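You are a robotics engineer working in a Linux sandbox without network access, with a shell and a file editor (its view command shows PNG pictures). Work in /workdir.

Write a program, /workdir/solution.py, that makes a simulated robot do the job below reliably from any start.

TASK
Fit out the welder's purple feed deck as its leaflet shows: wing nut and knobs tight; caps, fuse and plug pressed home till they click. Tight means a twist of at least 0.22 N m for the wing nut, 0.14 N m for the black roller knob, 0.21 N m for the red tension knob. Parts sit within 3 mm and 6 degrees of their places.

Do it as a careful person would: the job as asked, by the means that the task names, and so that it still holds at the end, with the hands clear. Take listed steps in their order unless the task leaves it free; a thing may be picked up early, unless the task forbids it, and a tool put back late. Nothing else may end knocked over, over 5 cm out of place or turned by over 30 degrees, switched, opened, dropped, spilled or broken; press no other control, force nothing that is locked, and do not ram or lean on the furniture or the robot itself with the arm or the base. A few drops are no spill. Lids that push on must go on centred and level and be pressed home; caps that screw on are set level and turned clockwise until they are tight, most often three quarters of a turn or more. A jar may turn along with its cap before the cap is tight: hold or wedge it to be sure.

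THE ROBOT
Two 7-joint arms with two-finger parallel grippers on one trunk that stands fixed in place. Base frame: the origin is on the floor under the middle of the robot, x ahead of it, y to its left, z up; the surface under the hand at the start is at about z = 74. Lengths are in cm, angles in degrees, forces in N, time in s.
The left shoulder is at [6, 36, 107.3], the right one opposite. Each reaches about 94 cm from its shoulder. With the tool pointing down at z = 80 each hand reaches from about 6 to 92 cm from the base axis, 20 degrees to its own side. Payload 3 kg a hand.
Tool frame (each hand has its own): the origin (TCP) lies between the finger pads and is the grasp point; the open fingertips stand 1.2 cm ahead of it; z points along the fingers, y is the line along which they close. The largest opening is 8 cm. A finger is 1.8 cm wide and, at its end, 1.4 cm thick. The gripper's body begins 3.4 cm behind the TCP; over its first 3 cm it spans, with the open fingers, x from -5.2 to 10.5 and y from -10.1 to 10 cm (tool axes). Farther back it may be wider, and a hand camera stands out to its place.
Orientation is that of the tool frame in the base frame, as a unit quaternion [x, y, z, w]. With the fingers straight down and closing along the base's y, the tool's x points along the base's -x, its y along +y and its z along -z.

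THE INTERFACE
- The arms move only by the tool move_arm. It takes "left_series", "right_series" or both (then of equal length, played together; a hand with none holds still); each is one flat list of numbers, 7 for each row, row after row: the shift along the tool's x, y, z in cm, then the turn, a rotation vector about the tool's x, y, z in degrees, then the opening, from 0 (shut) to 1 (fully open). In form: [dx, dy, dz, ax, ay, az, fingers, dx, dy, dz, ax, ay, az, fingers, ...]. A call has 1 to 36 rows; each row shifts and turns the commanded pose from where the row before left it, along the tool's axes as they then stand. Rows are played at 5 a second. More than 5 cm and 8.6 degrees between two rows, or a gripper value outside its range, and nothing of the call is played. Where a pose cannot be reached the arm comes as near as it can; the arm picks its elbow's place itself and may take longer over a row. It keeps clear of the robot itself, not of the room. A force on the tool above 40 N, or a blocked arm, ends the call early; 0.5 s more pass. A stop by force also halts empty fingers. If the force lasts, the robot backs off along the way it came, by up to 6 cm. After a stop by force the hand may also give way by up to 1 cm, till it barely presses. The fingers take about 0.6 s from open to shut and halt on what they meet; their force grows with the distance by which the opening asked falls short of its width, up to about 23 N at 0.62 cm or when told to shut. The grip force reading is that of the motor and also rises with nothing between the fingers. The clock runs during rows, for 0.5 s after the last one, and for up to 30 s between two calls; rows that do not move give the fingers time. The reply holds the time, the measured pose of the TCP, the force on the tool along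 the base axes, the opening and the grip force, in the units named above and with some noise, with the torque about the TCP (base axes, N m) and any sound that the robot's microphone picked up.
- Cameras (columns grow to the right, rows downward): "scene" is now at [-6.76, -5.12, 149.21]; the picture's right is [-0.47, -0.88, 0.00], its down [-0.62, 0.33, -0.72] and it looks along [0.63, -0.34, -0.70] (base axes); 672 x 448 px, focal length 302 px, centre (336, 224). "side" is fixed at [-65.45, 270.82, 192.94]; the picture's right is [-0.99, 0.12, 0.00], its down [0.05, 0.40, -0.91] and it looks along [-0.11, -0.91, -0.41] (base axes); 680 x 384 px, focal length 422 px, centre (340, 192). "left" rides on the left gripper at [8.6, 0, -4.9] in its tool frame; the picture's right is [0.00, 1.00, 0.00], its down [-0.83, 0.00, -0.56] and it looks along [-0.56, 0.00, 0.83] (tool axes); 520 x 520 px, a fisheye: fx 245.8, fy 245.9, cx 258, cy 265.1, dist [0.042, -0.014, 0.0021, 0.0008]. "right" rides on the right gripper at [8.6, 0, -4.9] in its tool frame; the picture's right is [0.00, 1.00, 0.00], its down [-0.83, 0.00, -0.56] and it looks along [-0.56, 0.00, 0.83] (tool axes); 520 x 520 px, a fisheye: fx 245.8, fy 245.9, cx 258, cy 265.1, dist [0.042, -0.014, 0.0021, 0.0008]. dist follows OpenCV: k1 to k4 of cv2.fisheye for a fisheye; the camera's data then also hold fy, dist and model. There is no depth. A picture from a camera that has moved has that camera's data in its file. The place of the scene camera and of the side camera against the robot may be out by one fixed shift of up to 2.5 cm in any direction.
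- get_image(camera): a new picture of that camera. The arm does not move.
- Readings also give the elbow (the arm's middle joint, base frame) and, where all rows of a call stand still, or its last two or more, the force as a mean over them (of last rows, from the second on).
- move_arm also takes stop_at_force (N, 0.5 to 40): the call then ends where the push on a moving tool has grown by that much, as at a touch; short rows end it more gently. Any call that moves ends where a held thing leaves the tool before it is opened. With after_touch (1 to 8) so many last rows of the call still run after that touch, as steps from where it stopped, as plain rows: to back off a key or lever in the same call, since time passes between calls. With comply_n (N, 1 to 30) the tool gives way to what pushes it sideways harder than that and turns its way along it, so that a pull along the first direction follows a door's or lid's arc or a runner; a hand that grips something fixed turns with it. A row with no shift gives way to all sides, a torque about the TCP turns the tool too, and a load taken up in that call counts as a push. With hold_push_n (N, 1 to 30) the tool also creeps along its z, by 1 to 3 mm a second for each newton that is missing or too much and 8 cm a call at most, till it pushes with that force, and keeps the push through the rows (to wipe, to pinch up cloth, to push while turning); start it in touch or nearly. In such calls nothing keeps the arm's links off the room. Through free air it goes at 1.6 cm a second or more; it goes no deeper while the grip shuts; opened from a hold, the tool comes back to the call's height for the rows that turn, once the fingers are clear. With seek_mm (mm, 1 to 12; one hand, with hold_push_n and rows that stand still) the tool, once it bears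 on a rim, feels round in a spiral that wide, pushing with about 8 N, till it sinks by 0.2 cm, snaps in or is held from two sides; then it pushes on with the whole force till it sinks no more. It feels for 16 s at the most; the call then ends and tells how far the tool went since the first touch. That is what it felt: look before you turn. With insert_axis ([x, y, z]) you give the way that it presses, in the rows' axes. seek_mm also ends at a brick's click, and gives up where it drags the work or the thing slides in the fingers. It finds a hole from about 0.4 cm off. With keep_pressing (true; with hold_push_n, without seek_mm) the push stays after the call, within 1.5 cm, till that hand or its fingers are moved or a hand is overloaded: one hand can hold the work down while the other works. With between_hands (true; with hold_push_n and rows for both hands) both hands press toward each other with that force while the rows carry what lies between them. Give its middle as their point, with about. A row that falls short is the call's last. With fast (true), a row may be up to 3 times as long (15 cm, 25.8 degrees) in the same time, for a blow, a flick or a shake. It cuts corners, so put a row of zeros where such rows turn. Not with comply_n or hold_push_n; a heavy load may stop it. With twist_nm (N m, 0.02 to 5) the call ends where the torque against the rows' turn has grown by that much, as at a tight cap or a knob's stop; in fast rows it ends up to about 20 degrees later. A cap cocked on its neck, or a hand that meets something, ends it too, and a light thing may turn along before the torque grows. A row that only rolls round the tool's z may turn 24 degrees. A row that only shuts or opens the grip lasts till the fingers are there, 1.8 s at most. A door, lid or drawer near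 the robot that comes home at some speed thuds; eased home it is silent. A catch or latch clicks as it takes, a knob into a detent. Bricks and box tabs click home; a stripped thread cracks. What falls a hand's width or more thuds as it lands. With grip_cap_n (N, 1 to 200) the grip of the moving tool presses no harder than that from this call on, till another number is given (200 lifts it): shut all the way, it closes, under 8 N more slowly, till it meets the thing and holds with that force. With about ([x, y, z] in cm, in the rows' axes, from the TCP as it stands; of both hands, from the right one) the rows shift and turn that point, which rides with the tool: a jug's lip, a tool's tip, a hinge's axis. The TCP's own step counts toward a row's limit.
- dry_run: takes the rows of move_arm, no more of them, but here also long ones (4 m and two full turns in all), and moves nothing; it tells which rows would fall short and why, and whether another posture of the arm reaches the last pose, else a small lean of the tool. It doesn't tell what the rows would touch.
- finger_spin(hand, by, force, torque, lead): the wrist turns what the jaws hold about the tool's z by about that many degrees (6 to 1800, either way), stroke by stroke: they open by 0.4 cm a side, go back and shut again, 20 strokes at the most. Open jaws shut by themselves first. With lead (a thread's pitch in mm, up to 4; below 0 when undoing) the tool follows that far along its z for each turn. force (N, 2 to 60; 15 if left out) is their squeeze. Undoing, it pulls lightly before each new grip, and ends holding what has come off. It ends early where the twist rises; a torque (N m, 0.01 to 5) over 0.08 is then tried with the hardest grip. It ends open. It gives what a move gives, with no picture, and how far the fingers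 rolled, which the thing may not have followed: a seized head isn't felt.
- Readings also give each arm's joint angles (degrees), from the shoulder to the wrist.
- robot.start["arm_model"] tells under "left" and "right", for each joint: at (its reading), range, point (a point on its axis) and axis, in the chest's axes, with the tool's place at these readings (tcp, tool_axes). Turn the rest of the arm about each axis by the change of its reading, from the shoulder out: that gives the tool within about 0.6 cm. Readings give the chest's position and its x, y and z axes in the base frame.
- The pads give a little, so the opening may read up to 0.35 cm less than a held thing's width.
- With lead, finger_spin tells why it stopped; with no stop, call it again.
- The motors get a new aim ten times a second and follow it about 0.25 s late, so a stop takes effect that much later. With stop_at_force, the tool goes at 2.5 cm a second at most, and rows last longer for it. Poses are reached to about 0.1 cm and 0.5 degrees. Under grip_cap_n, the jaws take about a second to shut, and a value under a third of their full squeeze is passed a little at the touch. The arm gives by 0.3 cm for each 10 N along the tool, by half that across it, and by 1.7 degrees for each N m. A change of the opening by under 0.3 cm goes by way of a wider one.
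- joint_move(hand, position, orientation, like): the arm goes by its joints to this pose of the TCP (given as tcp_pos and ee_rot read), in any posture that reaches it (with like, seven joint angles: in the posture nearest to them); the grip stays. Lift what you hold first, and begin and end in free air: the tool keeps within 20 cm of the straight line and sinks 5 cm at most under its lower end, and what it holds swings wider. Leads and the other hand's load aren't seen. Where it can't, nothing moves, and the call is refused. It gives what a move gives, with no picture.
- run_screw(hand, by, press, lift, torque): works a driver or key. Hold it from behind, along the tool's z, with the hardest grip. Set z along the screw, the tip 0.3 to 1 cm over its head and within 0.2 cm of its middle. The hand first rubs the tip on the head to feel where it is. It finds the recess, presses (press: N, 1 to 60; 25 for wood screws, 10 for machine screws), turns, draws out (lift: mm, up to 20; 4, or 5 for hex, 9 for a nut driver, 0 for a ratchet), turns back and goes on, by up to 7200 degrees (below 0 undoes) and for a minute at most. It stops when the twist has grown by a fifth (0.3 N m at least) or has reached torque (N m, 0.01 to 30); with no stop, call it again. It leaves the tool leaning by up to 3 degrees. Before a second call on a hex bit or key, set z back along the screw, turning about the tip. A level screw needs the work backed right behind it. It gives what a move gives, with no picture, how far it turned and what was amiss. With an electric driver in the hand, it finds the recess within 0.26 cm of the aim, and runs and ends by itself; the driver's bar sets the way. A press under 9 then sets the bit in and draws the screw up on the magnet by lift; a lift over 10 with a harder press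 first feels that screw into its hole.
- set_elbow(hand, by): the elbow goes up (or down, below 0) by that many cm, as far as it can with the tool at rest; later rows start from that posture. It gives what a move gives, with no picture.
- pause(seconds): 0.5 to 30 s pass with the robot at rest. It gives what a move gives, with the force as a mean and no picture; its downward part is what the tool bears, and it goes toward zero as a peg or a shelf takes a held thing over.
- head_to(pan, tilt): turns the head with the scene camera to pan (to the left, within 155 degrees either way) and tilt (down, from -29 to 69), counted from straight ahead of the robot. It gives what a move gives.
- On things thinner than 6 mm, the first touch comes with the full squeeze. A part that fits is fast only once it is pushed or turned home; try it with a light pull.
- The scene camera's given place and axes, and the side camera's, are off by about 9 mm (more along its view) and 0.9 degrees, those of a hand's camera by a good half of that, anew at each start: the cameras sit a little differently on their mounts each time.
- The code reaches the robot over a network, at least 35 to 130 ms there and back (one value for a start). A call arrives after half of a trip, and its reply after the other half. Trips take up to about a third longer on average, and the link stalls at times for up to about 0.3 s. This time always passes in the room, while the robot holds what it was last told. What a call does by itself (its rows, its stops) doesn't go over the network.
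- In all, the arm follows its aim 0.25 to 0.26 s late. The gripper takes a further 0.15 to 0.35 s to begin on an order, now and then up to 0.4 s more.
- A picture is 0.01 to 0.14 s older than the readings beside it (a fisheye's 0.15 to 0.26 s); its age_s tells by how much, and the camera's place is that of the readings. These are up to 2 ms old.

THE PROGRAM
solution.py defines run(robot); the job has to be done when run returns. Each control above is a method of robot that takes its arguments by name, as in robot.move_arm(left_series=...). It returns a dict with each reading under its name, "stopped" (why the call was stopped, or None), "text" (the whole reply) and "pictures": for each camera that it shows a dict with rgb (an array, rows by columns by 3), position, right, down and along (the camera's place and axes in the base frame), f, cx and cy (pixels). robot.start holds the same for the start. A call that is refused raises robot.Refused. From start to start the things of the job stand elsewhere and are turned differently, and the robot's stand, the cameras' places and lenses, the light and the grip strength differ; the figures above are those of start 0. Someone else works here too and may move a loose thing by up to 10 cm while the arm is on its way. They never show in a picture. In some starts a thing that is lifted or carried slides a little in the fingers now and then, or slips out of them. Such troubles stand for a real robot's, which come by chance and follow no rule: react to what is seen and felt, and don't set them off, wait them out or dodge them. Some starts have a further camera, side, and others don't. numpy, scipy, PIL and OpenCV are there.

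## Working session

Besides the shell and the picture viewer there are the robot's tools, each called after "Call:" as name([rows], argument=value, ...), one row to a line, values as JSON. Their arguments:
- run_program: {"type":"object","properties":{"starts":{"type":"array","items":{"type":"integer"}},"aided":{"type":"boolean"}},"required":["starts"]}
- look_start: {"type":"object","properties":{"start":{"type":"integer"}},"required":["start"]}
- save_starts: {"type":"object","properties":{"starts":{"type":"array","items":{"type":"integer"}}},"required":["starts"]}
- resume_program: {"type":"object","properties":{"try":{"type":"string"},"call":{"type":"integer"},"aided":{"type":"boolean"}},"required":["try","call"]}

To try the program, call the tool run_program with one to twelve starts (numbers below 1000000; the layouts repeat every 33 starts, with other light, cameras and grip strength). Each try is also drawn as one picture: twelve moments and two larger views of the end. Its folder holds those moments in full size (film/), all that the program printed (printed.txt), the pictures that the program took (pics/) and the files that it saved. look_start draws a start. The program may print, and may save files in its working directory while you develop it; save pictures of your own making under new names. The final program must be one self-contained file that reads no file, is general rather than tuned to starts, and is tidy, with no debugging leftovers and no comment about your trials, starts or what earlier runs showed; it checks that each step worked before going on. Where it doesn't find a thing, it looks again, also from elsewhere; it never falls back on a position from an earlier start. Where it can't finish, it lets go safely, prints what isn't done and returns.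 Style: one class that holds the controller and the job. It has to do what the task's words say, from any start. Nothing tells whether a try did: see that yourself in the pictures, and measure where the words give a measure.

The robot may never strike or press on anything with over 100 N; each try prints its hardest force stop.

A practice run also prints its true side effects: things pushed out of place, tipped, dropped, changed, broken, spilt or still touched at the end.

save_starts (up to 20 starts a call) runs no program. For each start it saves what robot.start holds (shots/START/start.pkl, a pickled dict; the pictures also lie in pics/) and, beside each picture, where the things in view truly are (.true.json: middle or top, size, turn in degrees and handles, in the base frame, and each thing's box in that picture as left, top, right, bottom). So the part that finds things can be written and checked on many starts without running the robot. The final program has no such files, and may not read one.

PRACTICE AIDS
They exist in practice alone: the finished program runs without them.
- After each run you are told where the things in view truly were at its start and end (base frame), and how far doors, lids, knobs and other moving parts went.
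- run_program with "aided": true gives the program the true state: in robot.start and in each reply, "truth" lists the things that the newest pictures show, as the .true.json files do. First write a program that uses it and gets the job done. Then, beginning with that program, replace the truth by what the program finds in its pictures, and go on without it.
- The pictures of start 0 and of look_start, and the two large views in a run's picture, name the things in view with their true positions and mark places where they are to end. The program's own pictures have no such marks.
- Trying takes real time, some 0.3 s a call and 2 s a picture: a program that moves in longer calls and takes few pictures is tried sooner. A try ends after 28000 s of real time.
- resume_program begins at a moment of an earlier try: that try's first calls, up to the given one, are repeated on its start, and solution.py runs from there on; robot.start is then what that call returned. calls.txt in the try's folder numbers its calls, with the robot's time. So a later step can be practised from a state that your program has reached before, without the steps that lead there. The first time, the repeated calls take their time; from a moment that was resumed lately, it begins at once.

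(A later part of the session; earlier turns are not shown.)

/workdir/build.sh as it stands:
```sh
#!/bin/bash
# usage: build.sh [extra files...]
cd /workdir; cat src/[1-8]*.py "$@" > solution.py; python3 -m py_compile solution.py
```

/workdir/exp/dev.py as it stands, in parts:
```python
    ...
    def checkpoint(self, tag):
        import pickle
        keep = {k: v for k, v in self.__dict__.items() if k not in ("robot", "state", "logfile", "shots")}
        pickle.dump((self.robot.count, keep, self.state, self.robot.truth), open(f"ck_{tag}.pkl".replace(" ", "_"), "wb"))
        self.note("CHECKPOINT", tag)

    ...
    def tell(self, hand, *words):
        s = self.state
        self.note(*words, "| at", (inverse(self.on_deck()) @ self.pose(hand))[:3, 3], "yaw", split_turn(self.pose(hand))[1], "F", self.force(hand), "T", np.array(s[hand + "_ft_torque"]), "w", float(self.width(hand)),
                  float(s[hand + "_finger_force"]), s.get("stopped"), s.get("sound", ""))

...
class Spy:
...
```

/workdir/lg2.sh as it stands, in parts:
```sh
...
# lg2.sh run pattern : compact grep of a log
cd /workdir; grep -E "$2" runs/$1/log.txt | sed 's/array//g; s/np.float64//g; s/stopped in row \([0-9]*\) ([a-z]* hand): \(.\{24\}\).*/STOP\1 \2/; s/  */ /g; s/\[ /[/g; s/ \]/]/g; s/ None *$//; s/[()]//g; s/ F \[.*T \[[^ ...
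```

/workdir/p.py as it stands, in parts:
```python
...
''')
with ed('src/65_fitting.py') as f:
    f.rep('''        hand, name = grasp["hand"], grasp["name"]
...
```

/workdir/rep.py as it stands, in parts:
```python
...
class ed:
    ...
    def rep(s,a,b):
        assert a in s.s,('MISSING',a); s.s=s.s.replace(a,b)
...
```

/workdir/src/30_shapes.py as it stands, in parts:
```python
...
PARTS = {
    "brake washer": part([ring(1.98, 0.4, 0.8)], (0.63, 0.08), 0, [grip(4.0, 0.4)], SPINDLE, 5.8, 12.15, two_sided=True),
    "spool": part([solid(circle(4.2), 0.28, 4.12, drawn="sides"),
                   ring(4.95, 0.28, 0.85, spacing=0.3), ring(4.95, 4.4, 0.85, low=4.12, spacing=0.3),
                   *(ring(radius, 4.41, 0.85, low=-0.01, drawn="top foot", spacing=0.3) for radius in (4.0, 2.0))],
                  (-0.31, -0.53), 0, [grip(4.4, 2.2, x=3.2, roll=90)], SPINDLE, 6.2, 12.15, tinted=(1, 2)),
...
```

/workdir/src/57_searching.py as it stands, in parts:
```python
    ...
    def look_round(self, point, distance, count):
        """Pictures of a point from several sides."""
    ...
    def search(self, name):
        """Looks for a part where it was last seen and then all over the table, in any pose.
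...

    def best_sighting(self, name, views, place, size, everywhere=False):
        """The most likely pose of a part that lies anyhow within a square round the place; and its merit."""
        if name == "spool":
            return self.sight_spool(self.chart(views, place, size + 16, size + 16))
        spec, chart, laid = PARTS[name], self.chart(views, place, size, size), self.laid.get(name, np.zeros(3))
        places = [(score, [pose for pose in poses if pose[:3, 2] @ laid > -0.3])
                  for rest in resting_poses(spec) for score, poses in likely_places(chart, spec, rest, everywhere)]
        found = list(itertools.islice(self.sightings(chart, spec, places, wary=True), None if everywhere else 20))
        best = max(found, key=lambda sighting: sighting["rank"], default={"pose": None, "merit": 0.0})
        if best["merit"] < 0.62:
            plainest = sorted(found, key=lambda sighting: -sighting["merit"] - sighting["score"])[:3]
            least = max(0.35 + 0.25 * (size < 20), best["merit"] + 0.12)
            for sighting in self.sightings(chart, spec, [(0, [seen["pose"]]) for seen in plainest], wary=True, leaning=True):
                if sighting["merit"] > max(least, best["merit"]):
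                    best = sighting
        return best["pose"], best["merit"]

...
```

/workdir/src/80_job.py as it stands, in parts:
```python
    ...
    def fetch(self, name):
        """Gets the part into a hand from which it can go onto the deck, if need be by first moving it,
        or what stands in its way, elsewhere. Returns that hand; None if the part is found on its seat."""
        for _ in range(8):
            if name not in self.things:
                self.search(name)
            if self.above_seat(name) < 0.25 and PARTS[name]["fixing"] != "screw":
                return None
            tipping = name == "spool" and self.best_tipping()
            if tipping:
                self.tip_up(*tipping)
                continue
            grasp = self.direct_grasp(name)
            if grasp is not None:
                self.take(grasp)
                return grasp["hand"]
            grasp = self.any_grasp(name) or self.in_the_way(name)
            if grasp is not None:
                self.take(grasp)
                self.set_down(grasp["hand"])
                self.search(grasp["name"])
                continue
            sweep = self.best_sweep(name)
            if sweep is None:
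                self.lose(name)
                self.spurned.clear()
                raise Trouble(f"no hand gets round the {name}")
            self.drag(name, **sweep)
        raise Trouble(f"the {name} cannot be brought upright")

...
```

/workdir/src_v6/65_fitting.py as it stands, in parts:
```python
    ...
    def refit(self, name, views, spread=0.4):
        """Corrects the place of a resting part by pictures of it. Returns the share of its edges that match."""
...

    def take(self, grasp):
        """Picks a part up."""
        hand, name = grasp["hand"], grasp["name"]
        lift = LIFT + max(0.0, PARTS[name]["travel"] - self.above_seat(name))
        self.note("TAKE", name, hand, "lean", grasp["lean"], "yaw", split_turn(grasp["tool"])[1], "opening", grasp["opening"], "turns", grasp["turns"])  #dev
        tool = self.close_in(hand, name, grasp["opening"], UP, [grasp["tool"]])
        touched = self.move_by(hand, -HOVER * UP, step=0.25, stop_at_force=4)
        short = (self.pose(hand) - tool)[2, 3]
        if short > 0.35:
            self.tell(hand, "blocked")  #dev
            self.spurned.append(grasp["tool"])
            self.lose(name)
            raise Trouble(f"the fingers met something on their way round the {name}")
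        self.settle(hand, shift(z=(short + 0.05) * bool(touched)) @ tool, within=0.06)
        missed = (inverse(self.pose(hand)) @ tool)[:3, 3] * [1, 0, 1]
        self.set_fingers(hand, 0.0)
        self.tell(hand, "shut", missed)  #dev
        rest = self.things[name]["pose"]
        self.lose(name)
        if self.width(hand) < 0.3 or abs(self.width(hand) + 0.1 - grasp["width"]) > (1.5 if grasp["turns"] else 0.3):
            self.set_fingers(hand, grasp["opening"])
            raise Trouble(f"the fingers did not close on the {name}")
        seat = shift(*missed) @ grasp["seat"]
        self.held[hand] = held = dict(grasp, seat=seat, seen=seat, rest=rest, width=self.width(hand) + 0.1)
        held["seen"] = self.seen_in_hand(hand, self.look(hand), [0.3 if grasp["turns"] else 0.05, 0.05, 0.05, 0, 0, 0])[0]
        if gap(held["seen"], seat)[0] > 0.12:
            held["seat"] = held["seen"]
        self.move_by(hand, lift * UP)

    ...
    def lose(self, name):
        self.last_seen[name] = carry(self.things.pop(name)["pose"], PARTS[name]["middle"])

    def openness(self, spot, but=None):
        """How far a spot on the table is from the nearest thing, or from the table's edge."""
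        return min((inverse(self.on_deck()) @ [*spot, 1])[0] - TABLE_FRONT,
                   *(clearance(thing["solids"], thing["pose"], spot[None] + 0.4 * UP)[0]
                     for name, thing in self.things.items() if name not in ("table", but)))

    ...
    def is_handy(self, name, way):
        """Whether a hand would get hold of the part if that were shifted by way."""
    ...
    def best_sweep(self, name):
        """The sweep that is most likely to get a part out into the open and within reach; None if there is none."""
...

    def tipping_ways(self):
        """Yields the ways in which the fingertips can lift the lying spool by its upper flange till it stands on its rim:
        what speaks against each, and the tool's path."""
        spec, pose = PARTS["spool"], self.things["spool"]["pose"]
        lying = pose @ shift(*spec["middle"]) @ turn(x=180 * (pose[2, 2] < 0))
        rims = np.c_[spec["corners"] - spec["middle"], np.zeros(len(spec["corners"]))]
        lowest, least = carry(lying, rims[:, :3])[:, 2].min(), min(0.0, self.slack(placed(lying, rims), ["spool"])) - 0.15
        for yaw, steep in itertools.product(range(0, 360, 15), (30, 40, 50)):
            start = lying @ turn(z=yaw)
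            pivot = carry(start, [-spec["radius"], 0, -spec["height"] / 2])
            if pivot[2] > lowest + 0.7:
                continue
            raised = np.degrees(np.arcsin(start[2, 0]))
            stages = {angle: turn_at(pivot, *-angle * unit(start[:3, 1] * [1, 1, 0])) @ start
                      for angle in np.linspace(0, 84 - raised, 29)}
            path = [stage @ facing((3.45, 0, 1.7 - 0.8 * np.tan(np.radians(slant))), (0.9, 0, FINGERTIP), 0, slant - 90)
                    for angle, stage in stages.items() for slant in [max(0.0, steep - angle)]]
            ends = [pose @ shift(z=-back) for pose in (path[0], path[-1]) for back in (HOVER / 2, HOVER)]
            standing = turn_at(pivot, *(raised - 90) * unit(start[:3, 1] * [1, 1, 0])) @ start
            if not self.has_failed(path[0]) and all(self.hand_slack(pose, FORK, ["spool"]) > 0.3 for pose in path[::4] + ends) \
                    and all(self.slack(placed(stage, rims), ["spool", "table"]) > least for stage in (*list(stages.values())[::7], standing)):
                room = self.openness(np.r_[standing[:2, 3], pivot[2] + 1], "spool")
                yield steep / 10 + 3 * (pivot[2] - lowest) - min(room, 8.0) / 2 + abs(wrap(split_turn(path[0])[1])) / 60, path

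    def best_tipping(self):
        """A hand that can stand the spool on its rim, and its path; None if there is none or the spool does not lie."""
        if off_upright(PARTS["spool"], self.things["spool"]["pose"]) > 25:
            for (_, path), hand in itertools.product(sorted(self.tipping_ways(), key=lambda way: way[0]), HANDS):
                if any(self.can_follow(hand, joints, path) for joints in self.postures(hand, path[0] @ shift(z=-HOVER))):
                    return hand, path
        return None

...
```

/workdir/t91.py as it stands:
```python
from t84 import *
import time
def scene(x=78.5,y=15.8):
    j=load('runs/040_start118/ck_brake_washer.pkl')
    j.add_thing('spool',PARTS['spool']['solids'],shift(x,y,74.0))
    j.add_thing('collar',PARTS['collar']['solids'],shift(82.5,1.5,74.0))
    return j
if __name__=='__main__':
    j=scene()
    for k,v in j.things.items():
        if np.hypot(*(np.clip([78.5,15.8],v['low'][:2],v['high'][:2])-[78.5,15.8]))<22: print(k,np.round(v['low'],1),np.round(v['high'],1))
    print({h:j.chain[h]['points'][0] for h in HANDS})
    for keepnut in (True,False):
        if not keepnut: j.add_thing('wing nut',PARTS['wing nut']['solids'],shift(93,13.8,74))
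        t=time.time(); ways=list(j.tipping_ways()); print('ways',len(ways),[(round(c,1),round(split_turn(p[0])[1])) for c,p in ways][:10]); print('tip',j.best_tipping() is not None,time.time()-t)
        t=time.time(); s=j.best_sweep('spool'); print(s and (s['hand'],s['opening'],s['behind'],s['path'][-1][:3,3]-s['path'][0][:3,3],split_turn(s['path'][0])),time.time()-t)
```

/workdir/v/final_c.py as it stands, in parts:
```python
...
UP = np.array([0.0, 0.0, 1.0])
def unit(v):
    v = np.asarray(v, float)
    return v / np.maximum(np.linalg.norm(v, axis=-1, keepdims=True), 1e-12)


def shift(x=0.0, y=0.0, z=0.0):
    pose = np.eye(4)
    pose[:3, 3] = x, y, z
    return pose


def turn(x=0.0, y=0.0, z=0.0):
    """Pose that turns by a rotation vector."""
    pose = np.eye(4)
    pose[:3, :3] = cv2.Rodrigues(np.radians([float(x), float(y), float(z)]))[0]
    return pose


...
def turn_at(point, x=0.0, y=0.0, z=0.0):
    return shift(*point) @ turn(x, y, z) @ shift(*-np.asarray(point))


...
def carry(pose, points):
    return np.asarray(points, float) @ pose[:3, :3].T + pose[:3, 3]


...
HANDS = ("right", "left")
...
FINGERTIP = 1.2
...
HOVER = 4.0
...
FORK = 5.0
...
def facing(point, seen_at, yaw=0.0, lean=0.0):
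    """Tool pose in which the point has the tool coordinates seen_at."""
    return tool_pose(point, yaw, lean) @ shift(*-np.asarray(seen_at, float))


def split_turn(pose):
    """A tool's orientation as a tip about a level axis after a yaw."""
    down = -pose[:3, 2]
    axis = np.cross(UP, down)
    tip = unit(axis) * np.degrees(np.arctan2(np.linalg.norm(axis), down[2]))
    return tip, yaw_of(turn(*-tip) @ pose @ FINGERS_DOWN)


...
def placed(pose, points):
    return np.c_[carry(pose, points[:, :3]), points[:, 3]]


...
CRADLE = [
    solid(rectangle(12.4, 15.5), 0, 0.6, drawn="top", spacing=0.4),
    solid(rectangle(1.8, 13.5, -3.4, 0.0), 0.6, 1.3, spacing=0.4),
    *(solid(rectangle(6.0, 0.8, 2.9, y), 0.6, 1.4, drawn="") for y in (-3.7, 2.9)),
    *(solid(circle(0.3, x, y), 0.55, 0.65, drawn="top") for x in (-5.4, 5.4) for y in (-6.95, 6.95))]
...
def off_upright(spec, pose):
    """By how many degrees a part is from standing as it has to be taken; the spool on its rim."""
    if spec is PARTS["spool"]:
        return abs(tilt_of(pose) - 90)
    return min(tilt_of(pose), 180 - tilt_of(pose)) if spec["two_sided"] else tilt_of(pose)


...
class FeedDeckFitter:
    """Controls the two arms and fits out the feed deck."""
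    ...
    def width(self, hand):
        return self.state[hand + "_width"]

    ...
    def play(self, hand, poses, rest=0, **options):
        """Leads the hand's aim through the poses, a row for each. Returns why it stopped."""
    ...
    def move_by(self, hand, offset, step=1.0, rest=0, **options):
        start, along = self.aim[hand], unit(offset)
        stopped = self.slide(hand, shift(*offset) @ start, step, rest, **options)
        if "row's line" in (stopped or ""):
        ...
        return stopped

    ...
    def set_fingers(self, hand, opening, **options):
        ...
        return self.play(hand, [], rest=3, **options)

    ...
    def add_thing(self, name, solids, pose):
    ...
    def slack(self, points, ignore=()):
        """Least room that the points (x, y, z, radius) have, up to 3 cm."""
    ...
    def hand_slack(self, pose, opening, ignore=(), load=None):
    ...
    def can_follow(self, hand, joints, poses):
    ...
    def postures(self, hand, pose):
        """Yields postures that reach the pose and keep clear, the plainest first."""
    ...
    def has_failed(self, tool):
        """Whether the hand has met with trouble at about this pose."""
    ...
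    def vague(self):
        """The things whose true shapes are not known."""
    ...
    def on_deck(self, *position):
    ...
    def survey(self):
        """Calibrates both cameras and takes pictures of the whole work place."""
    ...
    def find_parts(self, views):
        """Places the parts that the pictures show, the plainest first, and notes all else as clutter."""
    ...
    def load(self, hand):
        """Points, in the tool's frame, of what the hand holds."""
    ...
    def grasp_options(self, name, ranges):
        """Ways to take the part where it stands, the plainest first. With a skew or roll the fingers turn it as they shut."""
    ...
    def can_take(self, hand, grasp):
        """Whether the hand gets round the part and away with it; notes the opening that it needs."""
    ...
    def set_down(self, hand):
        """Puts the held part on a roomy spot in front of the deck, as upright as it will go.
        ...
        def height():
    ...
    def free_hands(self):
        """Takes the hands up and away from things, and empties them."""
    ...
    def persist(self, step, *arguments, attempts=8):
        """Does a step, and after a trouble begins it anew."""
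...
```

```bash
cd /workdir; cat > t92.py <<'E'
from t91 import *
import collections
def blockers(j,x,y):
    spec,pose=PARTS["spool"],j.things["spool"]["pose"]
    lying=pose@shift(*spec["middle"]); rims=np.c_[spec["corners"]-spec["middle"],np.zeros(len(spec["corners"]))]
    for yaw in range(0,360,15):
      row=[]
      for steep in (30,40,50):
        start=lying@turn(z=yaw); pivot=carry(start,[-spec["radius"],0,-spec["height"]/2])
        stages={a:turn_at(pivot,*-a*unit(start[:3,1]*[1,1,0]))@start for a in np.linspace(0,84,29)}
        path=[st@facing((3.45,0,1.7-0.8*np.tan(np.radians(sl))),(0.9,0,FINGERTIP),0,sl-90) for a,st in stages.items() for sl in [max(0.,steep-a)]]
        ends=[p@shift(z=-b) for p in (path[0],path[-1]) for b in (HOVER/2,HOVER)]
        standing=turn_at(pivot,*-90*unit(start[:3,1]*[1,1,0]))@start
        bad={}
        for n in j.things:
            if n=='spool': continue
            oth=[k for k in j.things if k!=n]
            h=min(j.hand_slack(p,FORK,oth) for p in path[::4]+ends); s=min(j.slack(placed(st,rims),oth+['table']) for st in (*list(stages.values())[::7],standing))
            if h<0.3: bad['H'+n.replace('clutter ','c')]=round(h,1)
            if s<-0.15: bad['S'+n.replace('clutter ','c')]=round(s,1)
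        reach=[h for h in HANDS if any(j.can_follow(h,q,path) for q in j.postures(h,path[0]@shift(z=-HOVER)))] if len(bad)<4 else '?'
        row.append((steep,bad,reach))
      print(yaw,*[f"{s}{b}{r}".replace("np.float64","").replace("'","") for s,b,r in row[1:]])
j=scene(); j.add_thing('wing nut',PARTS['wing nut']['solids'],shift(93,13.8,74)); blockers(j,0,0)
E
python3 t92.py | cut -c1-200; grep -n '"spool": part' -A5 src/30_shapes.py; grep -n "^CRADLE" -A4 src/30_shapes.py; grep -n "^def clutter" -A32 src/45_finding.py; grep -c "the spool slipped" runs/0[345]*/printed.txt | grep -v ":0"; ls -d runs/0[345]* | wc -l
```

```text
0 40{Scradle: (-0.2), Hwing nut: (0.2), Hc6: (-0.6), Hc7: (-2.1)}? 50{Scradle: (-0.2), Hc6: (-0.6), Hc7: (-1.4)}[]
15 40{Scradle: (-0.2), Hc6: (-0.9), Hc7: (-2.1), Hc9: (-0.4), Hc10: (-0.2)}? 50{Scradle: (-0.2), Hc6: (-0.8), Hc7: (-1.4), Hc9: (-0.0), Hc10: (0.2)}?
30 40{Scradle: (-0.2), Hc4: (-0.6), Hc6: (-0.8), Hc7: (-2.5), Hc9: (-0.4), Hc10: (-0.8)}? 50{Scradle: (-0.2), Hc4: (-0.6), Hc6: (-0.8), Hc7: (-2.0), Hc9: (-0.1), Hc10: (0.2)}?
45 40{Scradle: (-0.2), Hc4: (-2.1), Hc6: (-0.9), Hc7: (-3.0), Hc10: (0.1)}? 50{Scradle: (-0.2), Hc4: (-1.4), Hc6: (-0.8), Hc7: (-2.6)}?
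60 40{Hc4: (-2.1), Hc6: (-1.0), Hc7: (-3.0), Hc9: (-0.3), Hc10: (0.0)}? 50{Hc4: (-1.5), Hc6: (-0.8), Hc7: (-2.6)}[]
75 40{Hc2: (-0.5), Hc4: (-2.2), Hc5: (-0.1), Hc6: (-0.8), Hc7: (-1.7)}? 50{Hc2: (-0.6), Hc4: (-2.2), Hc6: (-0.7), Hc7: (-1.4)}?
90 40{Hc2: (-2.1), Hc4: (-3.1), Hc5: (-0.1), Hc6: (-0.4), Hc7: (-2.1)}? 50{Hc2: (-1.4), Hc4: (-2.6), Hc6: (-0.5), Hc7: (-1.4)}?
105 40{Hc2: (-1.5), Hc4: (-3.1), Hc5: (-0.1), Hc7: (-2.1)}? 50{Hc2: (-0.8), Hc4: (-2.6), Hc7: (-1.4)}[left]
120 40{Hc2: (-2.2), Hc4: (-3.1), Hc7: (-0.1)}[] 50{Hc2: (-1.6), Hc4: (-2.6), Hc7: (-0.1)}[]
135 40{Hc2: (-2.5), Hc4: (-2.1)}[] 50{Hc2: (-1.8), Hc4: (-1.4)}[]
150 40{Hc2: (-2.1), Hc4: (-2.1)}[] 50{Hc2: (-1.6), Hc4: (-1.4)}[]
165 40{Hc2: (-1.5), Hc4: (-1.1)}[] 50{Hc2: (-0.8), Hc4: (-1.1)}[]
180 40{Hc2: (-2.1), Hc4: (0.2)}[] 50{Hc2: (-1.4), Hc4: (0.2)}[]
195 40{Hc2: (-0.5), Sc6: (-0.6), Sc7: (-1.1)}[left] 50{Hc2: (-0.6), Sc6: (-0.6), Sc7: (-1.1)}[left]
210 40{Sc6: (-0.6), Sc7: (-1.8)}[left] 50{Sc6: (-0.6), Sc7: (-1.8)}[left]
225 40{Sc4: (-0.9), Sc6: (-0.6), Sc7: (-1.2)}[left] 50{Sc4: (-0.9), Sc6: (-0.6), Sc7: (-1.2)}[left]
240 40{Sc4: (-2.3), Sc6: (-0.6), Sc7: (-1.3)}[left] 50{Sc4: (-2.3), Sc6: (-0.6), Sc7: (-1.3)}[left]
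255 40{Hdeck: (-0.1), Sc4: (-2.6), Sc6: (-0.6), Sc7: (-1.8)}? 50{Sc4: (-2.6), Sc6: (-0.6), Sc7: (-1.8)}[left]
270 40{Sc4: (-2.0), Sc6: (-0.4), Sc7: (-0.5)}[] 50{Sc4: (-2.0), Sc6: (-0.4), Sc7: (-0.5)}[]
285 40{Sc2: (-0.4), Sc4: (-2.2)}[] 50{Sc2: (-0.4), Sc4: (-2.2)}[]
300 40{Sc4: (-2.7)}[] 50{Sc4: (-2.7)}[]
315 40{Hleaflet 1: (-0.4), Sc4: (-2.3)}[] 50{Sc4: (-2.3)}[]
330 40{Hleaflet 1: (-2.9), Sc4: (-1.3), Hc6: (0.1)}[] 50{Sc4: (-1.3), Hc6: (0.2)}[]
345 40{Scradle: (-0.2), Hwing nut: (0.3), Sc2: (-0.4), Hc6: (-0.9), Hc7: (-1.2), Hc9: (-0.2), Hc10: (-0.5)}? 50{Scradle: (-0.2), Sc2: (-0.4), Hc6: (-0.8), Hc7: (-1.0)}?
104:    "spool": part([solid(circle(4.2), 0.28, 4.12, drawn="sides"),
105-                   ring(4.95, 0.28, 0.85, spacing=0.3), ring(4.95, 4.4, 0.85, low=4.12, spacing=0.3),
106-                   *(ring(radius, 4.41, 0.85, low=-0.01, drawn="top foot", spacing=0.3) for radius in (4.0, 2.0))],
107-                  (-0.31, -0.53), 0, [grip(4.4, 2.2, x=3.2, roll=90)], SPINDLE, 6.2, 12.15, tinted=(1, 2)),
108-    "spool washer": part([ring(1.78, 0.38, 0.8)], GREY, 0, [grip(3.6, 0.4)], SPINDLE, 10.6, 12.15, two_sided=True),
109-    "collar": part([ring(1.2, 1.36, 0.8)], GREY, 0, [grip(2.4, 1.05)], SPINDLE, 11.0, 12.15, two_sided=True),
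29:CRADLE = [
30-    solid(rectangle(12.4, 15.5), 0, 0.6, drawn="top", spacing=0.4),
31-    solid(rectangle(1.8, 13.5, -3.4, 0.0), 0.6, 1.3, spacing=0.4),
32-    *(solid(rectangle(6.0, 0.8, 2.9, y), 0.6, 1.4, drawn="") for y in (-3.7, 2.9)),
33-    *(solid(circle(0.3, x, y), 0.55, 0.65, drawn="top") for x in (-5.4, 5.4) for y in (-6.95, 6.95))]
193:def clutter(chart, known):
194-    """Yields blocks, in the frame of the chart's corner, round whatever stands on it apart from the known things
195-    (solids, pose). Small things are taken to be as tall as the parts, large ones as the deck."""
196-    odd = np.nan_to_num(known_mean(np.array([layer["odd"] for layer in chart["layers"]]), 0, least=2))
197-    under = np.zeros(odd.shape, np.uint8)
198-    for solids, pose in known:
199-        for piece in solids:
200-            corners = carry(inverse(chart["corner"]) @ pose, piece["corners"])[:, 1::-1]
201-            cv2.fillConvexPoly(under, cv2.convexHull(np.round(corners / CELL).astype(np.int32)), 1)
202-    free = ndimage.distance_transform_edt(under == 0) * CELL > 1.0
203-    labels, _ = ndimage.label(ndimage.binary_opening(ndimage.binary_closing(odd > 0.35, iterations=2) & free, iterations=2))
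204-    for label in range(1, labels.max() + 1):
205-        cells = np.argwhere(labels == label)
206-        if len(cells) * CELL ** 2 > 30:
207-            tiles = cells // int(10 / CELL) @ [100, 1]
208-            pieces, height = [cells[tiles == tile] for tile in np.unique(tiles)], 6.0
209-        else:
210-            pieces, height = [cells[odd[tuple(cells.T)] > 0.75]], 3.6
211-        for piece in pieces:
212-            if len(piece) > 12:
213-                (x, y), (length, width), angle = cv2.minAreaRect(np.float32(piece * CELL))
214-                yield solid(rectangle(length + CELL, width + CELL), 0, height, frame=shift(x, y) @ turn(z=angle), drawn="")
runs/031_start30/printed.txt:1
runs/032_start8/printed.txt:1
runs/041_start126/printed.txt:1
runs/042_start20/printed.txt:1
runs/055_start151/printed.txt:2
124
```

```bash
cd /workdir; nproc; sed -n '/def survey/,$p' src/55_looking.py; grep -n "def set_fingers" -A14 src/50_motion.py; grep -n "def play" -A42 src/50_motion.py; grep -n "def resumed" -A14 exp/dev.py; grep -n "def off_upright" -A6 src/*.py; cat exp/r6.py
```

```text
2
    def survey(self):
        """Calibrates both cameras and takes pictures of the whole work place."""
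        first = self.find_deck()
        for view in first.values():
            view["balance"] = balance([view], self.on_deck())
        self.map_room(list(first.values()), margin=2.0)
        self.add_thing("unseen", [solid(rectangle(110, 300), 0, 10.6, drawn="")], shift(75, 0, TABLE))
        views = []
        for hand, shots, spots in (
                ("right", [((0, 0, 19), 0, 20), *(((-1, -6, 14), yaw, 0) for yaw in (-90, 0, 90, 180))],
                 [(-21, 0), (-20, -25), (2, -27), (23, -27), (15, -9), (15, 7)]),
                ("left", [((0, 6, 19), yaw, 0) for yaw in (40, -45, -135, 140)] + [((0, 5, 18), -20, 30)],
                 [(-20, 24), (-4, 27), (15, 26)])):
            taken = [first[hand]]
            self.calibrate(hand, taken, shots)
            for spot in spots:
                taken.append(self.look_at(hand, self.on_deck(*spot, 0.5)[:3, 3], 23))
            views += [view for view in taken if view is not None]
        self.map_room(views, margin=0.0)
        return views
66:    def set_fingers(self, hand, opening, **options):
67-        self.opening[hand] = float(np.clip(opening, 0, FULL_OPENING))
68-        return self.play(hand, [], rest=3, **options)
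69-
70-    def settle(self, hand, goal, within=0.04):
71-        """Works off the play in the joints till the measured pose is the goal, or the hand bears on something."""
72-        start = self.force(hand)
73-        for _ in range(8):
74-            error = goal @ inverse(self.pose(hand))
75-            offset, twist = goal[:3, 3] - self.pose(hand)[:3, 3], rotation_vector(error)
76-            if np.linalg.norm(offset * [1, 1, 0.4]) < within and np.linalg.norm(twist) < 0.6:
77-                break
78-            aim = shift(*(self.aim[hand][:3, 3] + 0.7 * offset)) @ turn(*0.6 * twist) \
79-                @ shift(*-self.aim[hand][:3, 3]) @ self.aim[hand]
80-            if self.slide(hand, aim, stop_at_force=10) or np.linalg.norm(self.force(hand) - start) > 7:
32:    def play(self, hand, poses, rest=0, **options):
33-        """Leads the hand's aim through the poses, a row for each. Returns why it stopped."""
34-        poses = list(poses)
35-        poses += [poses[-1] if poses else self.aim[hand]] * rest
36-        for first in range(0, len(poses), 36):
37-            aim, series = self.aim[hand], []
38-            for pose in poses[first:first + 36]:
39-                row = inverse(aim) @ pose
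40-                series += [*row[:3, 3], *rotation_vector(row), self.opening[hand] / FULL_OPENING]
41-                aim = pose
42-            stopped = self.call(hand, "move_arm", **{hand + "_series": [round(float(v), 5) for v in series]}, **options)
43-            if stopped:
44-                return stopped
45-            distance, angle = gap(aim, self.aim[hand])
46-            if distance > 1.5 or angle > 8:
47-                return ASTRAY
48-            if "hold_push_n" not in options:
49-                self.aim[hand] = aim
50-        return None
51-
52-    def slide(self, hand, goal, step=2.0, rest=0, **options):
53-        return self.play(hand, way_poses(self.aim[hand], goal, step=step), rest, **options)
54-
55-    def move_by(self, hand, offset, step=1.0, rest=0, **options):
56-        start, along = self.aim[hand], unit(offset)
57-        stopped = self.slide(hand, shift(*offset) @ start, step, rest, **options)
58-        if "row's line" in (stopped or ""):
59-            self.aim[hand] = shift(*along * (along @ (self.pose(hand) - start)[:3, 3])) @ start
60-        return stopped
61-
62-    def feel(self, hand, way, force):
63-        """Moves slowly along the way till the hand meets something. Returns whether it did."""
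64-        return bool(self.move_by(hand, way, step=0.13, stop_at_force=force))
65-
66-    def set_fingers(self, hand, opening, **options):
67-        self.opening[hand] = float(np.clip(opening, 0, FULL_OPENING))
68-        return self.play(hand, [], rest=3, **options)
69-
70-    def settle(self, hand, goal, within=0.04):
71-        """Works off the play in the joints till the measured pose is the goal, or the hand bears on something."""
72-        start = self.force(hand)
73-        for _ in range(8):
74-            error = goal @ inverse(self.pose(hand))
23:    def resumed(cls, robot, path):
24-        import pickle
25-        self = cls.__new__(cls)
26-        self.robot = Spy(robot)
27-        self.robot.count, keep, self.state, self.robot.truth = pickle.load(open(path, "rb"))
28-        self.last_seen = {}; self.laid = {}; self.mounted = []; self.spurned = []; self.heard = []; self.bumps = 0
29-        self.__dict__.update(keep)
30-        for t in self.things.values():
31-            for p in t["solids"]: p["middle"] = p["corners"].mean(0); p["size"] = np.linalg.norm(p["corners"] - p["middle"], axis=1).max() + .2
32-        return self
33-
34-    def tell(self, hand, *words):
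35-        s = self.state
36-        self.note(*words, "| at", (inverse(self.on_deck()) @ self.pose(hand))[:3, 3], "yaw", split_turn(self.pose(hand))[1], "F", self.force(hand), "T", np.array(s[hand + "_ft_torque"]), "w", float(self.width(hand)),
37-                  float(s[hand + "_finger_force"]), s.get("stopped"), s.get("sound", ""))
src/30_shapes.py:86:def off_upright(spec, pose):
src/30_shapes.py-87-    """By how many degrees a part is from standing as it has to be taken; the spool on its rim."""
src/30_shapes.py-88-    if spec is PARTS["spool"]:
src/30_shapes.py-89-        return abs(tilt_of(pose) - 90)
src/30_shapes.py-90-    return min(tilt_of(pose), 180 - tilt_of(pose)) if spec["two_sided"] else tilt_of(pose)
src/30_shapes.py-91-
src/30_shapes.py-92-


def run(robot):
    FeedDeckFitter(Spy(robot)).run()
```

```bash
cd /workdir; cp -r src src_v7; python3 - <<'E'
from rep import *
with ed('src/65_fitting.py') as f:
    f.rep('''        self.set_fingers(hand, 0.0)
        self.tell(hand, "shut", missed)  #dev
''','''        self.shut(hand, gently=grasp["turns"])
        self.tell(hand, "shut", missed)  #dev
''')
    f.rep('''    def take(self, grasp):
''','''    def shut(self, hand, gently):
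        """Shuts the fingers; gently where they meet the part askew, so that it turns and is not flicked away."""
        if gently:
            self.set_fingers(hand, 0.0, grip_cap_n=4)
            self.tell(hand, "gentle")  #dev
            self.play(hand, [], rest=8)
            self.tell(hand, "gentle")  #dev
            self.set_fingers(hand, 0.0, grip_cap_n=200)
            self.tell(hand, "gentle")  #dev
        self.set_fingers(hand, 0.0)

    def take(self, grasp):
''')
    f.rep('''    def tipping_ways(self):
        """Yields the ways in which the fingertips can lift the lying spool by its upper flange till it stands on its rim:
        what speaks against each, and the tool's path."""
''','''    def tipping_ways(self, bold):
        """Yields the ways in which the fingertips can lift the lying spool by its upper flange till it stands on its rim:
        what speaks against each, and the tool's path. In a bold way the rims may pass over clutter of unknown height."""
''')
    f.rep('''            if not self.has_failed(path[0]) and all(self.hand_slack(pose, FORK, ["spool"]) > 0.3 for pose in path[::4] + ends) \\
                    and all(self.slack(placed(stage, rims), ["spool", "table"]) > least for stage in (*list(stages.values())[::7], standing)):
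                room = self.openness(np.r_[standing[:2, 3], pivot[2] + 1], "spool")
''','''            swept = np.vstack([placed(stage, rims) for stage in (*list(stages.values())[::7], standing)])
            if not self.has_failed(path[0]) and all(self.hand_slack(pose, FORK, ["spool"]) > 0.3 for pose in path[::4] + ends) \\
                    and self.slack(swept, ["spool", "table", *self.vague() * bold]) > least \\
                    and self.slack(swept[swept[:, 2] < lowest + 1], ["spool", "table"]) > least:
                room = self.openness(np.r_[standing[:2, 3], pivot[2] + 1], "spool")
''')
    f.rep('def best_tipping(self):','def best_tipping(self, bold=False):')
    f.rep('sorted(self.tipping_ways(), key','sorted(self.tipping_ways(bold), key')
with ed('src/57_searching.py') as f:
    f.rep('''    def best_sighting(self, name, views''','''    def check_neighbours(self, name):
        """Looks whether the loose parts round a fallen one are still where they were, and seeks those that are not."""
        middle = carry(self.things[name]["pose"], PARTS[name]["middle"])
        for other in [other for other in PARTS if other in self.things and other not in (name, *self.mounted)]:
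            spot = carry(self.things[other]["pose"], PARTS[other]["middle"])
            views = self.look_round(spot, 16, 2) if np.linalg.norm(spot - middle) < PARTS[name]["radius"] + 7 else []
            if views and self.refit(other, views) < 0.45:
                self.lose(other)
                self.search(other)

    def best_sighting(self, name, views''')
with ed('src/80_job.py') as f:
    f.rep('''        for _ in range(8):
            if name not in self.things:
                self.search(name)
''','''        for attempt in range(8):
            if name not in self.things:
                self.search(name)
                if name == "spool" and off_upright(PARTS[name], self.things[name]["pose"]) > 25:
                    self.check_neighbours(name)
''')
    f.rep('''tipping = name == "spool" and self.best_tipping()
''','''tipping = name == "spool" and self.best_tipping(bold=attempt > 1 or self.stuck)
''')
E
cat > t93.py <<'E'
from t91 import *
for x,y in ((78.5,15.8),(78.5,12.8),(83,12),(81,9),(88,12),(80,17)):
    j=scene(x,y); j.add_thing('wing nut',PARTS['wing nut']['solids'],shift(93,13.8,74) if x<85 else shift(78,10,74))
    out=[]
    for bold in (False,True):
        b=j.best_tipping(bold); out.append(b and (b[0],round(split_turn(b[1][0])[1]),np.round(b[1][-1][:3,3])))
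    t=time.time(); s=j.best_sweep('spool'); w=s and s['path'][-1][:3,3]-s['path'][0][:3,3]
    print((x,y),out,s and (s['hand'],s['behind'],w,j.is_handy('spool',w)),round(time.time()-t))
E
python3 t93.py
```

```text
(78.5, 15.8) [None, None] ('left', False, array([ 0., -3.,  0.]), True) 9
(78.5, 12.8) [('left', -165, array([85., 15., 84.])), ('left', -165, array([85., 15., 84.]))] ('left', True, array([ 1.5, -2.6,  0. ]), True) 5
(83, 12) [None, None] ('left', False, array([-2.9 , -0.78,  0.  ]), True) 8
(81, 9) [None, None] ('left', False, array([-1.5,  2.6,  0. ]), True) 10
(88, 12) [None, None] ('left', False, array([-8.66,  5.  ,  0.  ]), False) 14
(80, 17) [None, None] ('left', False, array([-0.78, -2.9 ,  0.  ]), False) 6
```

```bash
cd /workdir; python3 - <<'E'
from rep import *
import re
old=open('src_v7/65_fitting.py').read(); new=open('src/65_fitting.py').read()
k='    def tipping_ways('
open('src/65_fitting.py','w').write(new[:new.index(k)]+old[old.index(k):])
with ed('src/80_job.py') as f:
    f.rep('for attempt in range(8):\n            if name not in','for _ in range(8):\n            if name not in')
    f.rep('self.best_tipping(bold=attempt > 1 or self.stuck)','self.best_tipping()')
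E
diff -r src_v7 src | grep -c '^[<>]'; sed -n '/def find_deck/,/def map_room/p' src/55_looking.py | head -40; sed -n 1,22p exp/dev.py; sed -n '38,80p' exp/dev.py; cat exp/quiet.py; sed -n '180,200p' runs/055_start151/calls.txt | tr '\n' ';'
```

```text
25
    def find_deck(self):
        """Places the deck roughly. Returns a first picture from each hand."""
        views = {hand: self.look(hand) for hand in HANDS}
        self.things.clear()
        self.add_thing("table", [solid(rectangle(110, 300), -5, 0, drawn="")], shift(75, 0, TABLE))
        self.add_thing("unseen", [solid(rectangle(110, 300), 0, 17, drawn="")], shift(75, 0, TABLE))
        for position in (None, (45, 15, 112), (55, 25, 108), (38, 30, 112)):
            if position is not None:
                for hand in HANDS:
                    if self.go(hand, tool_pose(np.multiply(position, [1, SIDE[hand], 1]))):
                        views[hand] = self.look(hand)
            for view in views.values():
                deck = spot_deck(view)
                if deck is not None:
                    self.add_thing("deck", DECK, deck)
                    return views
        raise Trouble("the feed deck is not to be seen")

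    def on_deck(self, *position):
        return self.things["deck"]["pose"] @ shift(*position)

    def map_room(self, views, margin):

    def note(self, *words, view=None, hand=None, level=0):
        if level: return
        import pickle
        if not hasattr(self, "logfile"):
            self.logfile = open("log.txt", "w"); self.shots = []
            np.set_printoptions(precision=2, suppress=True, linewidth=200)
        if view is not None:
            held = self.held[hand] and dict(self.held[hand])
            self.shots.append(dict(hand=hand, tool=view["tool"], nominal=shift(*-self.offset[hand])@view["nominal"], opening=self.width(hand), time=self.state["time"], held=held,
                                   things={n: t["pose"] for n, t in self.things.items()}, truth=getattr(self.robot, "truth", None) and dict(self.robot.truth)))
            words = ("picture", len(self.shots) - 1, hand, view["tool"][:3, 3], "yaw", split_turn(view["tool"])[1], "tip", np.linalg.norm(split_turn(view["tool"])[0]))
            pickle.dump(dict(shots=self.shots, mount=self.mount, offset=self.offset, balance=self.balance, things={n: t["pose"] for n, t in self.things.items()}), open("log.pkl", "wb"))
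        self.logfile.write(f"[{getattr(self.robot, 'count', 0)}] {self.state['time']:.1f} " + " ".join(f"{w:.2f}" if isinstance(w, (float, np.floating)) else str(w) for w in words) + "\n"); self.logfile.flush()

    def checkpoint(self, tag):
        import pickle
        keep = {k: v for k, v in self.__dict__.items() if k not in ("robot", "state", "logfile", "shots")}
        pickle.dump((self.robot.count, keep, self.state, self.robot.truth), open(f"ck_{tag}.pkl".replace(" ", "_"), "wb"))
        self.note("CHECKPOINT", tag)

    @classmethod

    def true(self, name):
        t = self.robot.truth.get({v: k for k, v in NAMES.items()}[name])
        return t and (carry(inverse(self.on_deck()), [*t["centre"][:2], t["foot_top_z"][0]]), t["yaw"], t["tilt"])

    def true_miss(self, name, pose):
        t = self.robot.truth.get({v: k for k, v in NAMES.items()}[name])
        return t and (np.array(t["centre"]) - carry(pose, PARTS[name]["middle"]), t["tilt"])


NAMES={'brake washer':'brake washer','blue wire spool':'spool','spool washer':'spool washer','spool collar':'collar','drive roller':'drive roller','inlet guide':'inlet guide','outlet guide':'outlet guide','pressure arm':'pressure arm','idler bearing':'idler bearing','wing nut':'wing nut','black roller knob':'black knob','yellow bearing cap':'yellow cap','green pivot cap':'green cap','red tension knob':'red knob','orange fuse':'fuse','polarity plug':'plug'}


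def true_pose(t):
    n=NAMES[t['name']]; p=shift(*t['centre'][:2],t['foot_top_z'][0])@turn(z=t['yaw'])
    if n=='spool' and t['tilt']>45: p=shift(*t['centre'])@turn(y=-90)@shift(z=-2.2)
    if n=='pressure arm': p=p@shift(y=.55)
    return p


class Spy:
    def __init__(self, robot):
        self.inner, self.count, self.truth, self.Refused, self.start = robot, 0, {}, robot.Refused, robot.start
        self.keep(robot.start); self.file = open("replies.txt", "w")

    def keep(self, reply):
        for t in reply.get("truth") or []:
            self.truth[t["name"]] = t

    def __getattr__(self, name):
        def call(**arguments):
            self.count += 1
            reply = getattr(self.inner, name)(**arguments)
            self.keep(reply)
            extra = [l for l in reply["text"].split("\n") if not l.startswith(("left_", "right_", "chest", "head", "time"))]
            hand = arguments.get("hand") or ("left" if "left_series" in arguments else "right")
            extra = [f"J{np.round(reply.get(hand + '_joint angles', [])).astype(int).tolist()}"] + [l for l in extra if "allow a turn" not in l]
            self.file.write(f"[{self.count}] {name} { {k: (len(v) // 7 if 'series' in k else v) for k, v in arguments.items() if k not in ('like', 'orientation', 'position')} } {' '.join(extra)[:400] if name != 'get_image' else ''}\n"); self.file.flush()
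            return reply
        return call

    def spy(self, hand, name):
        pass
180 290.6 s move_arm;181 292.0 s joint_move;182 294.4 s move_arm;183 295.2 s move_arm;184 295.2 s get_image;185 303.5 s move_arm;186 307.7 s move_arm;187 308.5 s move_arm;188 308.5 s get_image;189 312.5 s move_arm;190 314.1 s move_arm;191 314.9 s move_arm;192 314.9 s get_image;193 316.3 s move_arm;194 318.2 s move_arm;195 321.0 s joint_move;196 322.8 s move_arm;197 326.2 s move_arm;198 327.0 s move_arm;199 327.0 s get_image;200 329.0 s joint_move;
```

Call:
save_starts(starts=[151])

```text
shots/151: start.pkl, pics/000_scene.true.json, pics/000_right.true.json, pics/000_left.true.json, pics/000_side.true.json
```

```bash
cd /workdir; cat > exp/r12.py <<'E'


def run(robot):
    import pickle, traceback
    first = pickle.load(open("/workdir/shots/151/start.pkl", "rb"))
    for k in ("arm_model", "chest position", "chest axes"): robot.start.setdefault(k, first[k])
    old = pickle.load(open("/workdir/runs/040_start118/ck_brake_washer.pkl", "rb"))[1]["things"]
    j = FeedDeckFitter(Spy(robot))
    j.move_by("left", 14 * UP, step=3)
    j.find_parts(j.survey())
    print("spool", j.things.get("spool", {}).get("pose", np.eye(4))[:3, 3])
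    j.add_thing("cradle", CRADLE, old["cradle"]["pose"])
    for k in j.vague():
        if np.hypot(*((j.things[k]["low"] + j.things[k]["high"]) / 2 - old["cradle"]["pose"][:3, 3])[:2]) < 9: del j.things[k]
    j.add_thing("wing nut", PARTS["wing nut"]["solids"], old["wing nut"]["pose"])
    j.add_thing("collar", PARTS["collar"]["solids"], old["collar"]["pose"])
    j.add_thing("brake washer", PARTS["brake washer"]["solids"], j.on_deck() @ PARTS["brake washer"]["seat"]); j.mounted = ["brake washer"]
    if "spool" in j.things: j.lose("spool")
    j.checkpoint("begin")
    try:
        j.persist(j.fit, "spool", attempts=3); print("spool done")
    except Exception: traceback.print_exc()
    for name, skew in (("outlet guide", 40), ("outlet guide", 30), ("plug", 40)):
        try:
            j.free_hands()
            if name not in j.things: j.search(name)
            g = next(g for g in j.grasp_options(name, (15, (30, 15), (0.5, -0.5), (skew, -skew), (30, -30))) if j.can_take("right", g))
            j.take(dict(g, hand="right")); print(name, "held", j.width("right"), g["width"])
            j.set_down("right")
        except Exception as e: print(name, repr(e))
E
./build.sh exp/quiet.py exp/dev.py exp/r12.py
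```

```text
(no output)
```

Call:
resume_program(try="055_start151", call=203, aided=true)

```text
start 151: the program ran to its end; ended at 1499 s after 631 calls; force stops 1, the hardest at 40 N; side effects: wf spool is still touched; picture: runs/057_start151/film.png
truly, at the start (base frame, cm): brake washer middle [63.2, 13.5, 75.5], turned -90.0 degrees; blue wire spool middle [69.3, 9.5, 79.5], turned -90.0 degrees; spool washer middle [63.7, 5.6, 75.5], turned -90.0 degrees; spool collar middle [81.8, 3.5, 74.7], turned -167.0 degrees; drive roller middle [82.3, -20.3, 74.6], turned -63.0 degrees; inlet guide middle [55.8, -49.4, 75.6], turned -159.0 degrees; outlet guide middle [56.3, -16.0, 75.6], turned 60.0 degrees; pressure arm middle [70.3, -41.2, 75.3], turned -108.0 degrees; idler bearing middle [52.9, -25.1, 74.4], turned -114.0 degrees; wing nut middle [80.7, 10.1, 75.2], turned 164.0 degrees; black roller knob middle [80.5, -36.7, 74.9], turned 91.0 degrees; yellow bearing cap middle [56.6, -35.8, 74.6], turned -44.0 degrees; green pivot cap middle [84.4, -32.4, 74.6], turned -93.0 degrees; red tension knob middle [82.6, -26.8, 75.3], turned 149.0 degrees; orange fuse middle [88.3, -47.6, 75.3], turned -105.0 degrees; polarity plug middle [61.4, -36.6, 75.8], turned 140.0 degrees
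truly, at the end (base frame, cm): brake washer middle [70.2, -7.8, 80.0], turned 90.0 degrees; blue wire spool middle [70.5, -8.5, 91.6], turned 89.0 degrees; spool washer middle [63.7, 5.6, 75.5], turned -90.0 degrees; drive roller middle [82.3, -20.3, 74.6], turned -63.0 degrees; inlet guide middle [55.8, -49.4, 75.6], turned -159.0 degrees; outlet guide middle [56.3, -16.0, 75.6], turned 60.0 degrees; pressure arm middle [70.3, -41.2, 75.3], turned -108.0 degrees; idler bearing middle [52.9, -25.1, 74.4], turned -114.0 degrees; black roller knob middle [80.5, -36.7, 74.9], turned 91.0 degrees; yellow bearing cap middle [56.6, -35.8, 74.6], turned -44.0 degrees; green pivot cap middle [84.4, -32.4, 74.6], turned -93.0 degrees; red tension knob middle [82.6, -26.8, 75.3], turned 149.0 degrees; orange fuse middle [88.3, -47.6, 75.3], turned -105.0 degrees; polarity plug middle [61.4, -36.6, 75.8], turned 140.0 degrees; feed deck middle [69.7, -16.0, 80.6], turned -90.0 degrees; feeder leaflet middle [98.2, -20.1, 87.3], turned -93.0 degrees
spool [84.49 10.32 74.08]
Trying again: the spool cannot be brought upright.
Trying again: the spool does not go onto its place.
Trying again: there is no spot to set the spool down.
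Traceback (most recent call last):
  File "solution.py", line 2537, in run
    j.persist(j.fit, "spool", attempts=3); print("spool done")
    ~~~~~~~~~^^^^^^^^^^^^^^^^^^^^^^^^^^^^
  File "solution.py", line 2410, in persist
    raise Failure("the troubles do not end")
<run_path>.Failure: the troubles do not end
outlet guide Trouble('there is no spot to set the spool down')
outlet guide Trouble('there is no spot to set the spool down')
plug Trouble('there is no spot to set the spool down')
```

```bash
cd /workdir; grep -vE "picture|FOUND|calib" runs/056_start151/log.txt | cut -c1-210 | head -120
```

```text
grep: runs/056_start151/log.txt: No such file or directory
```

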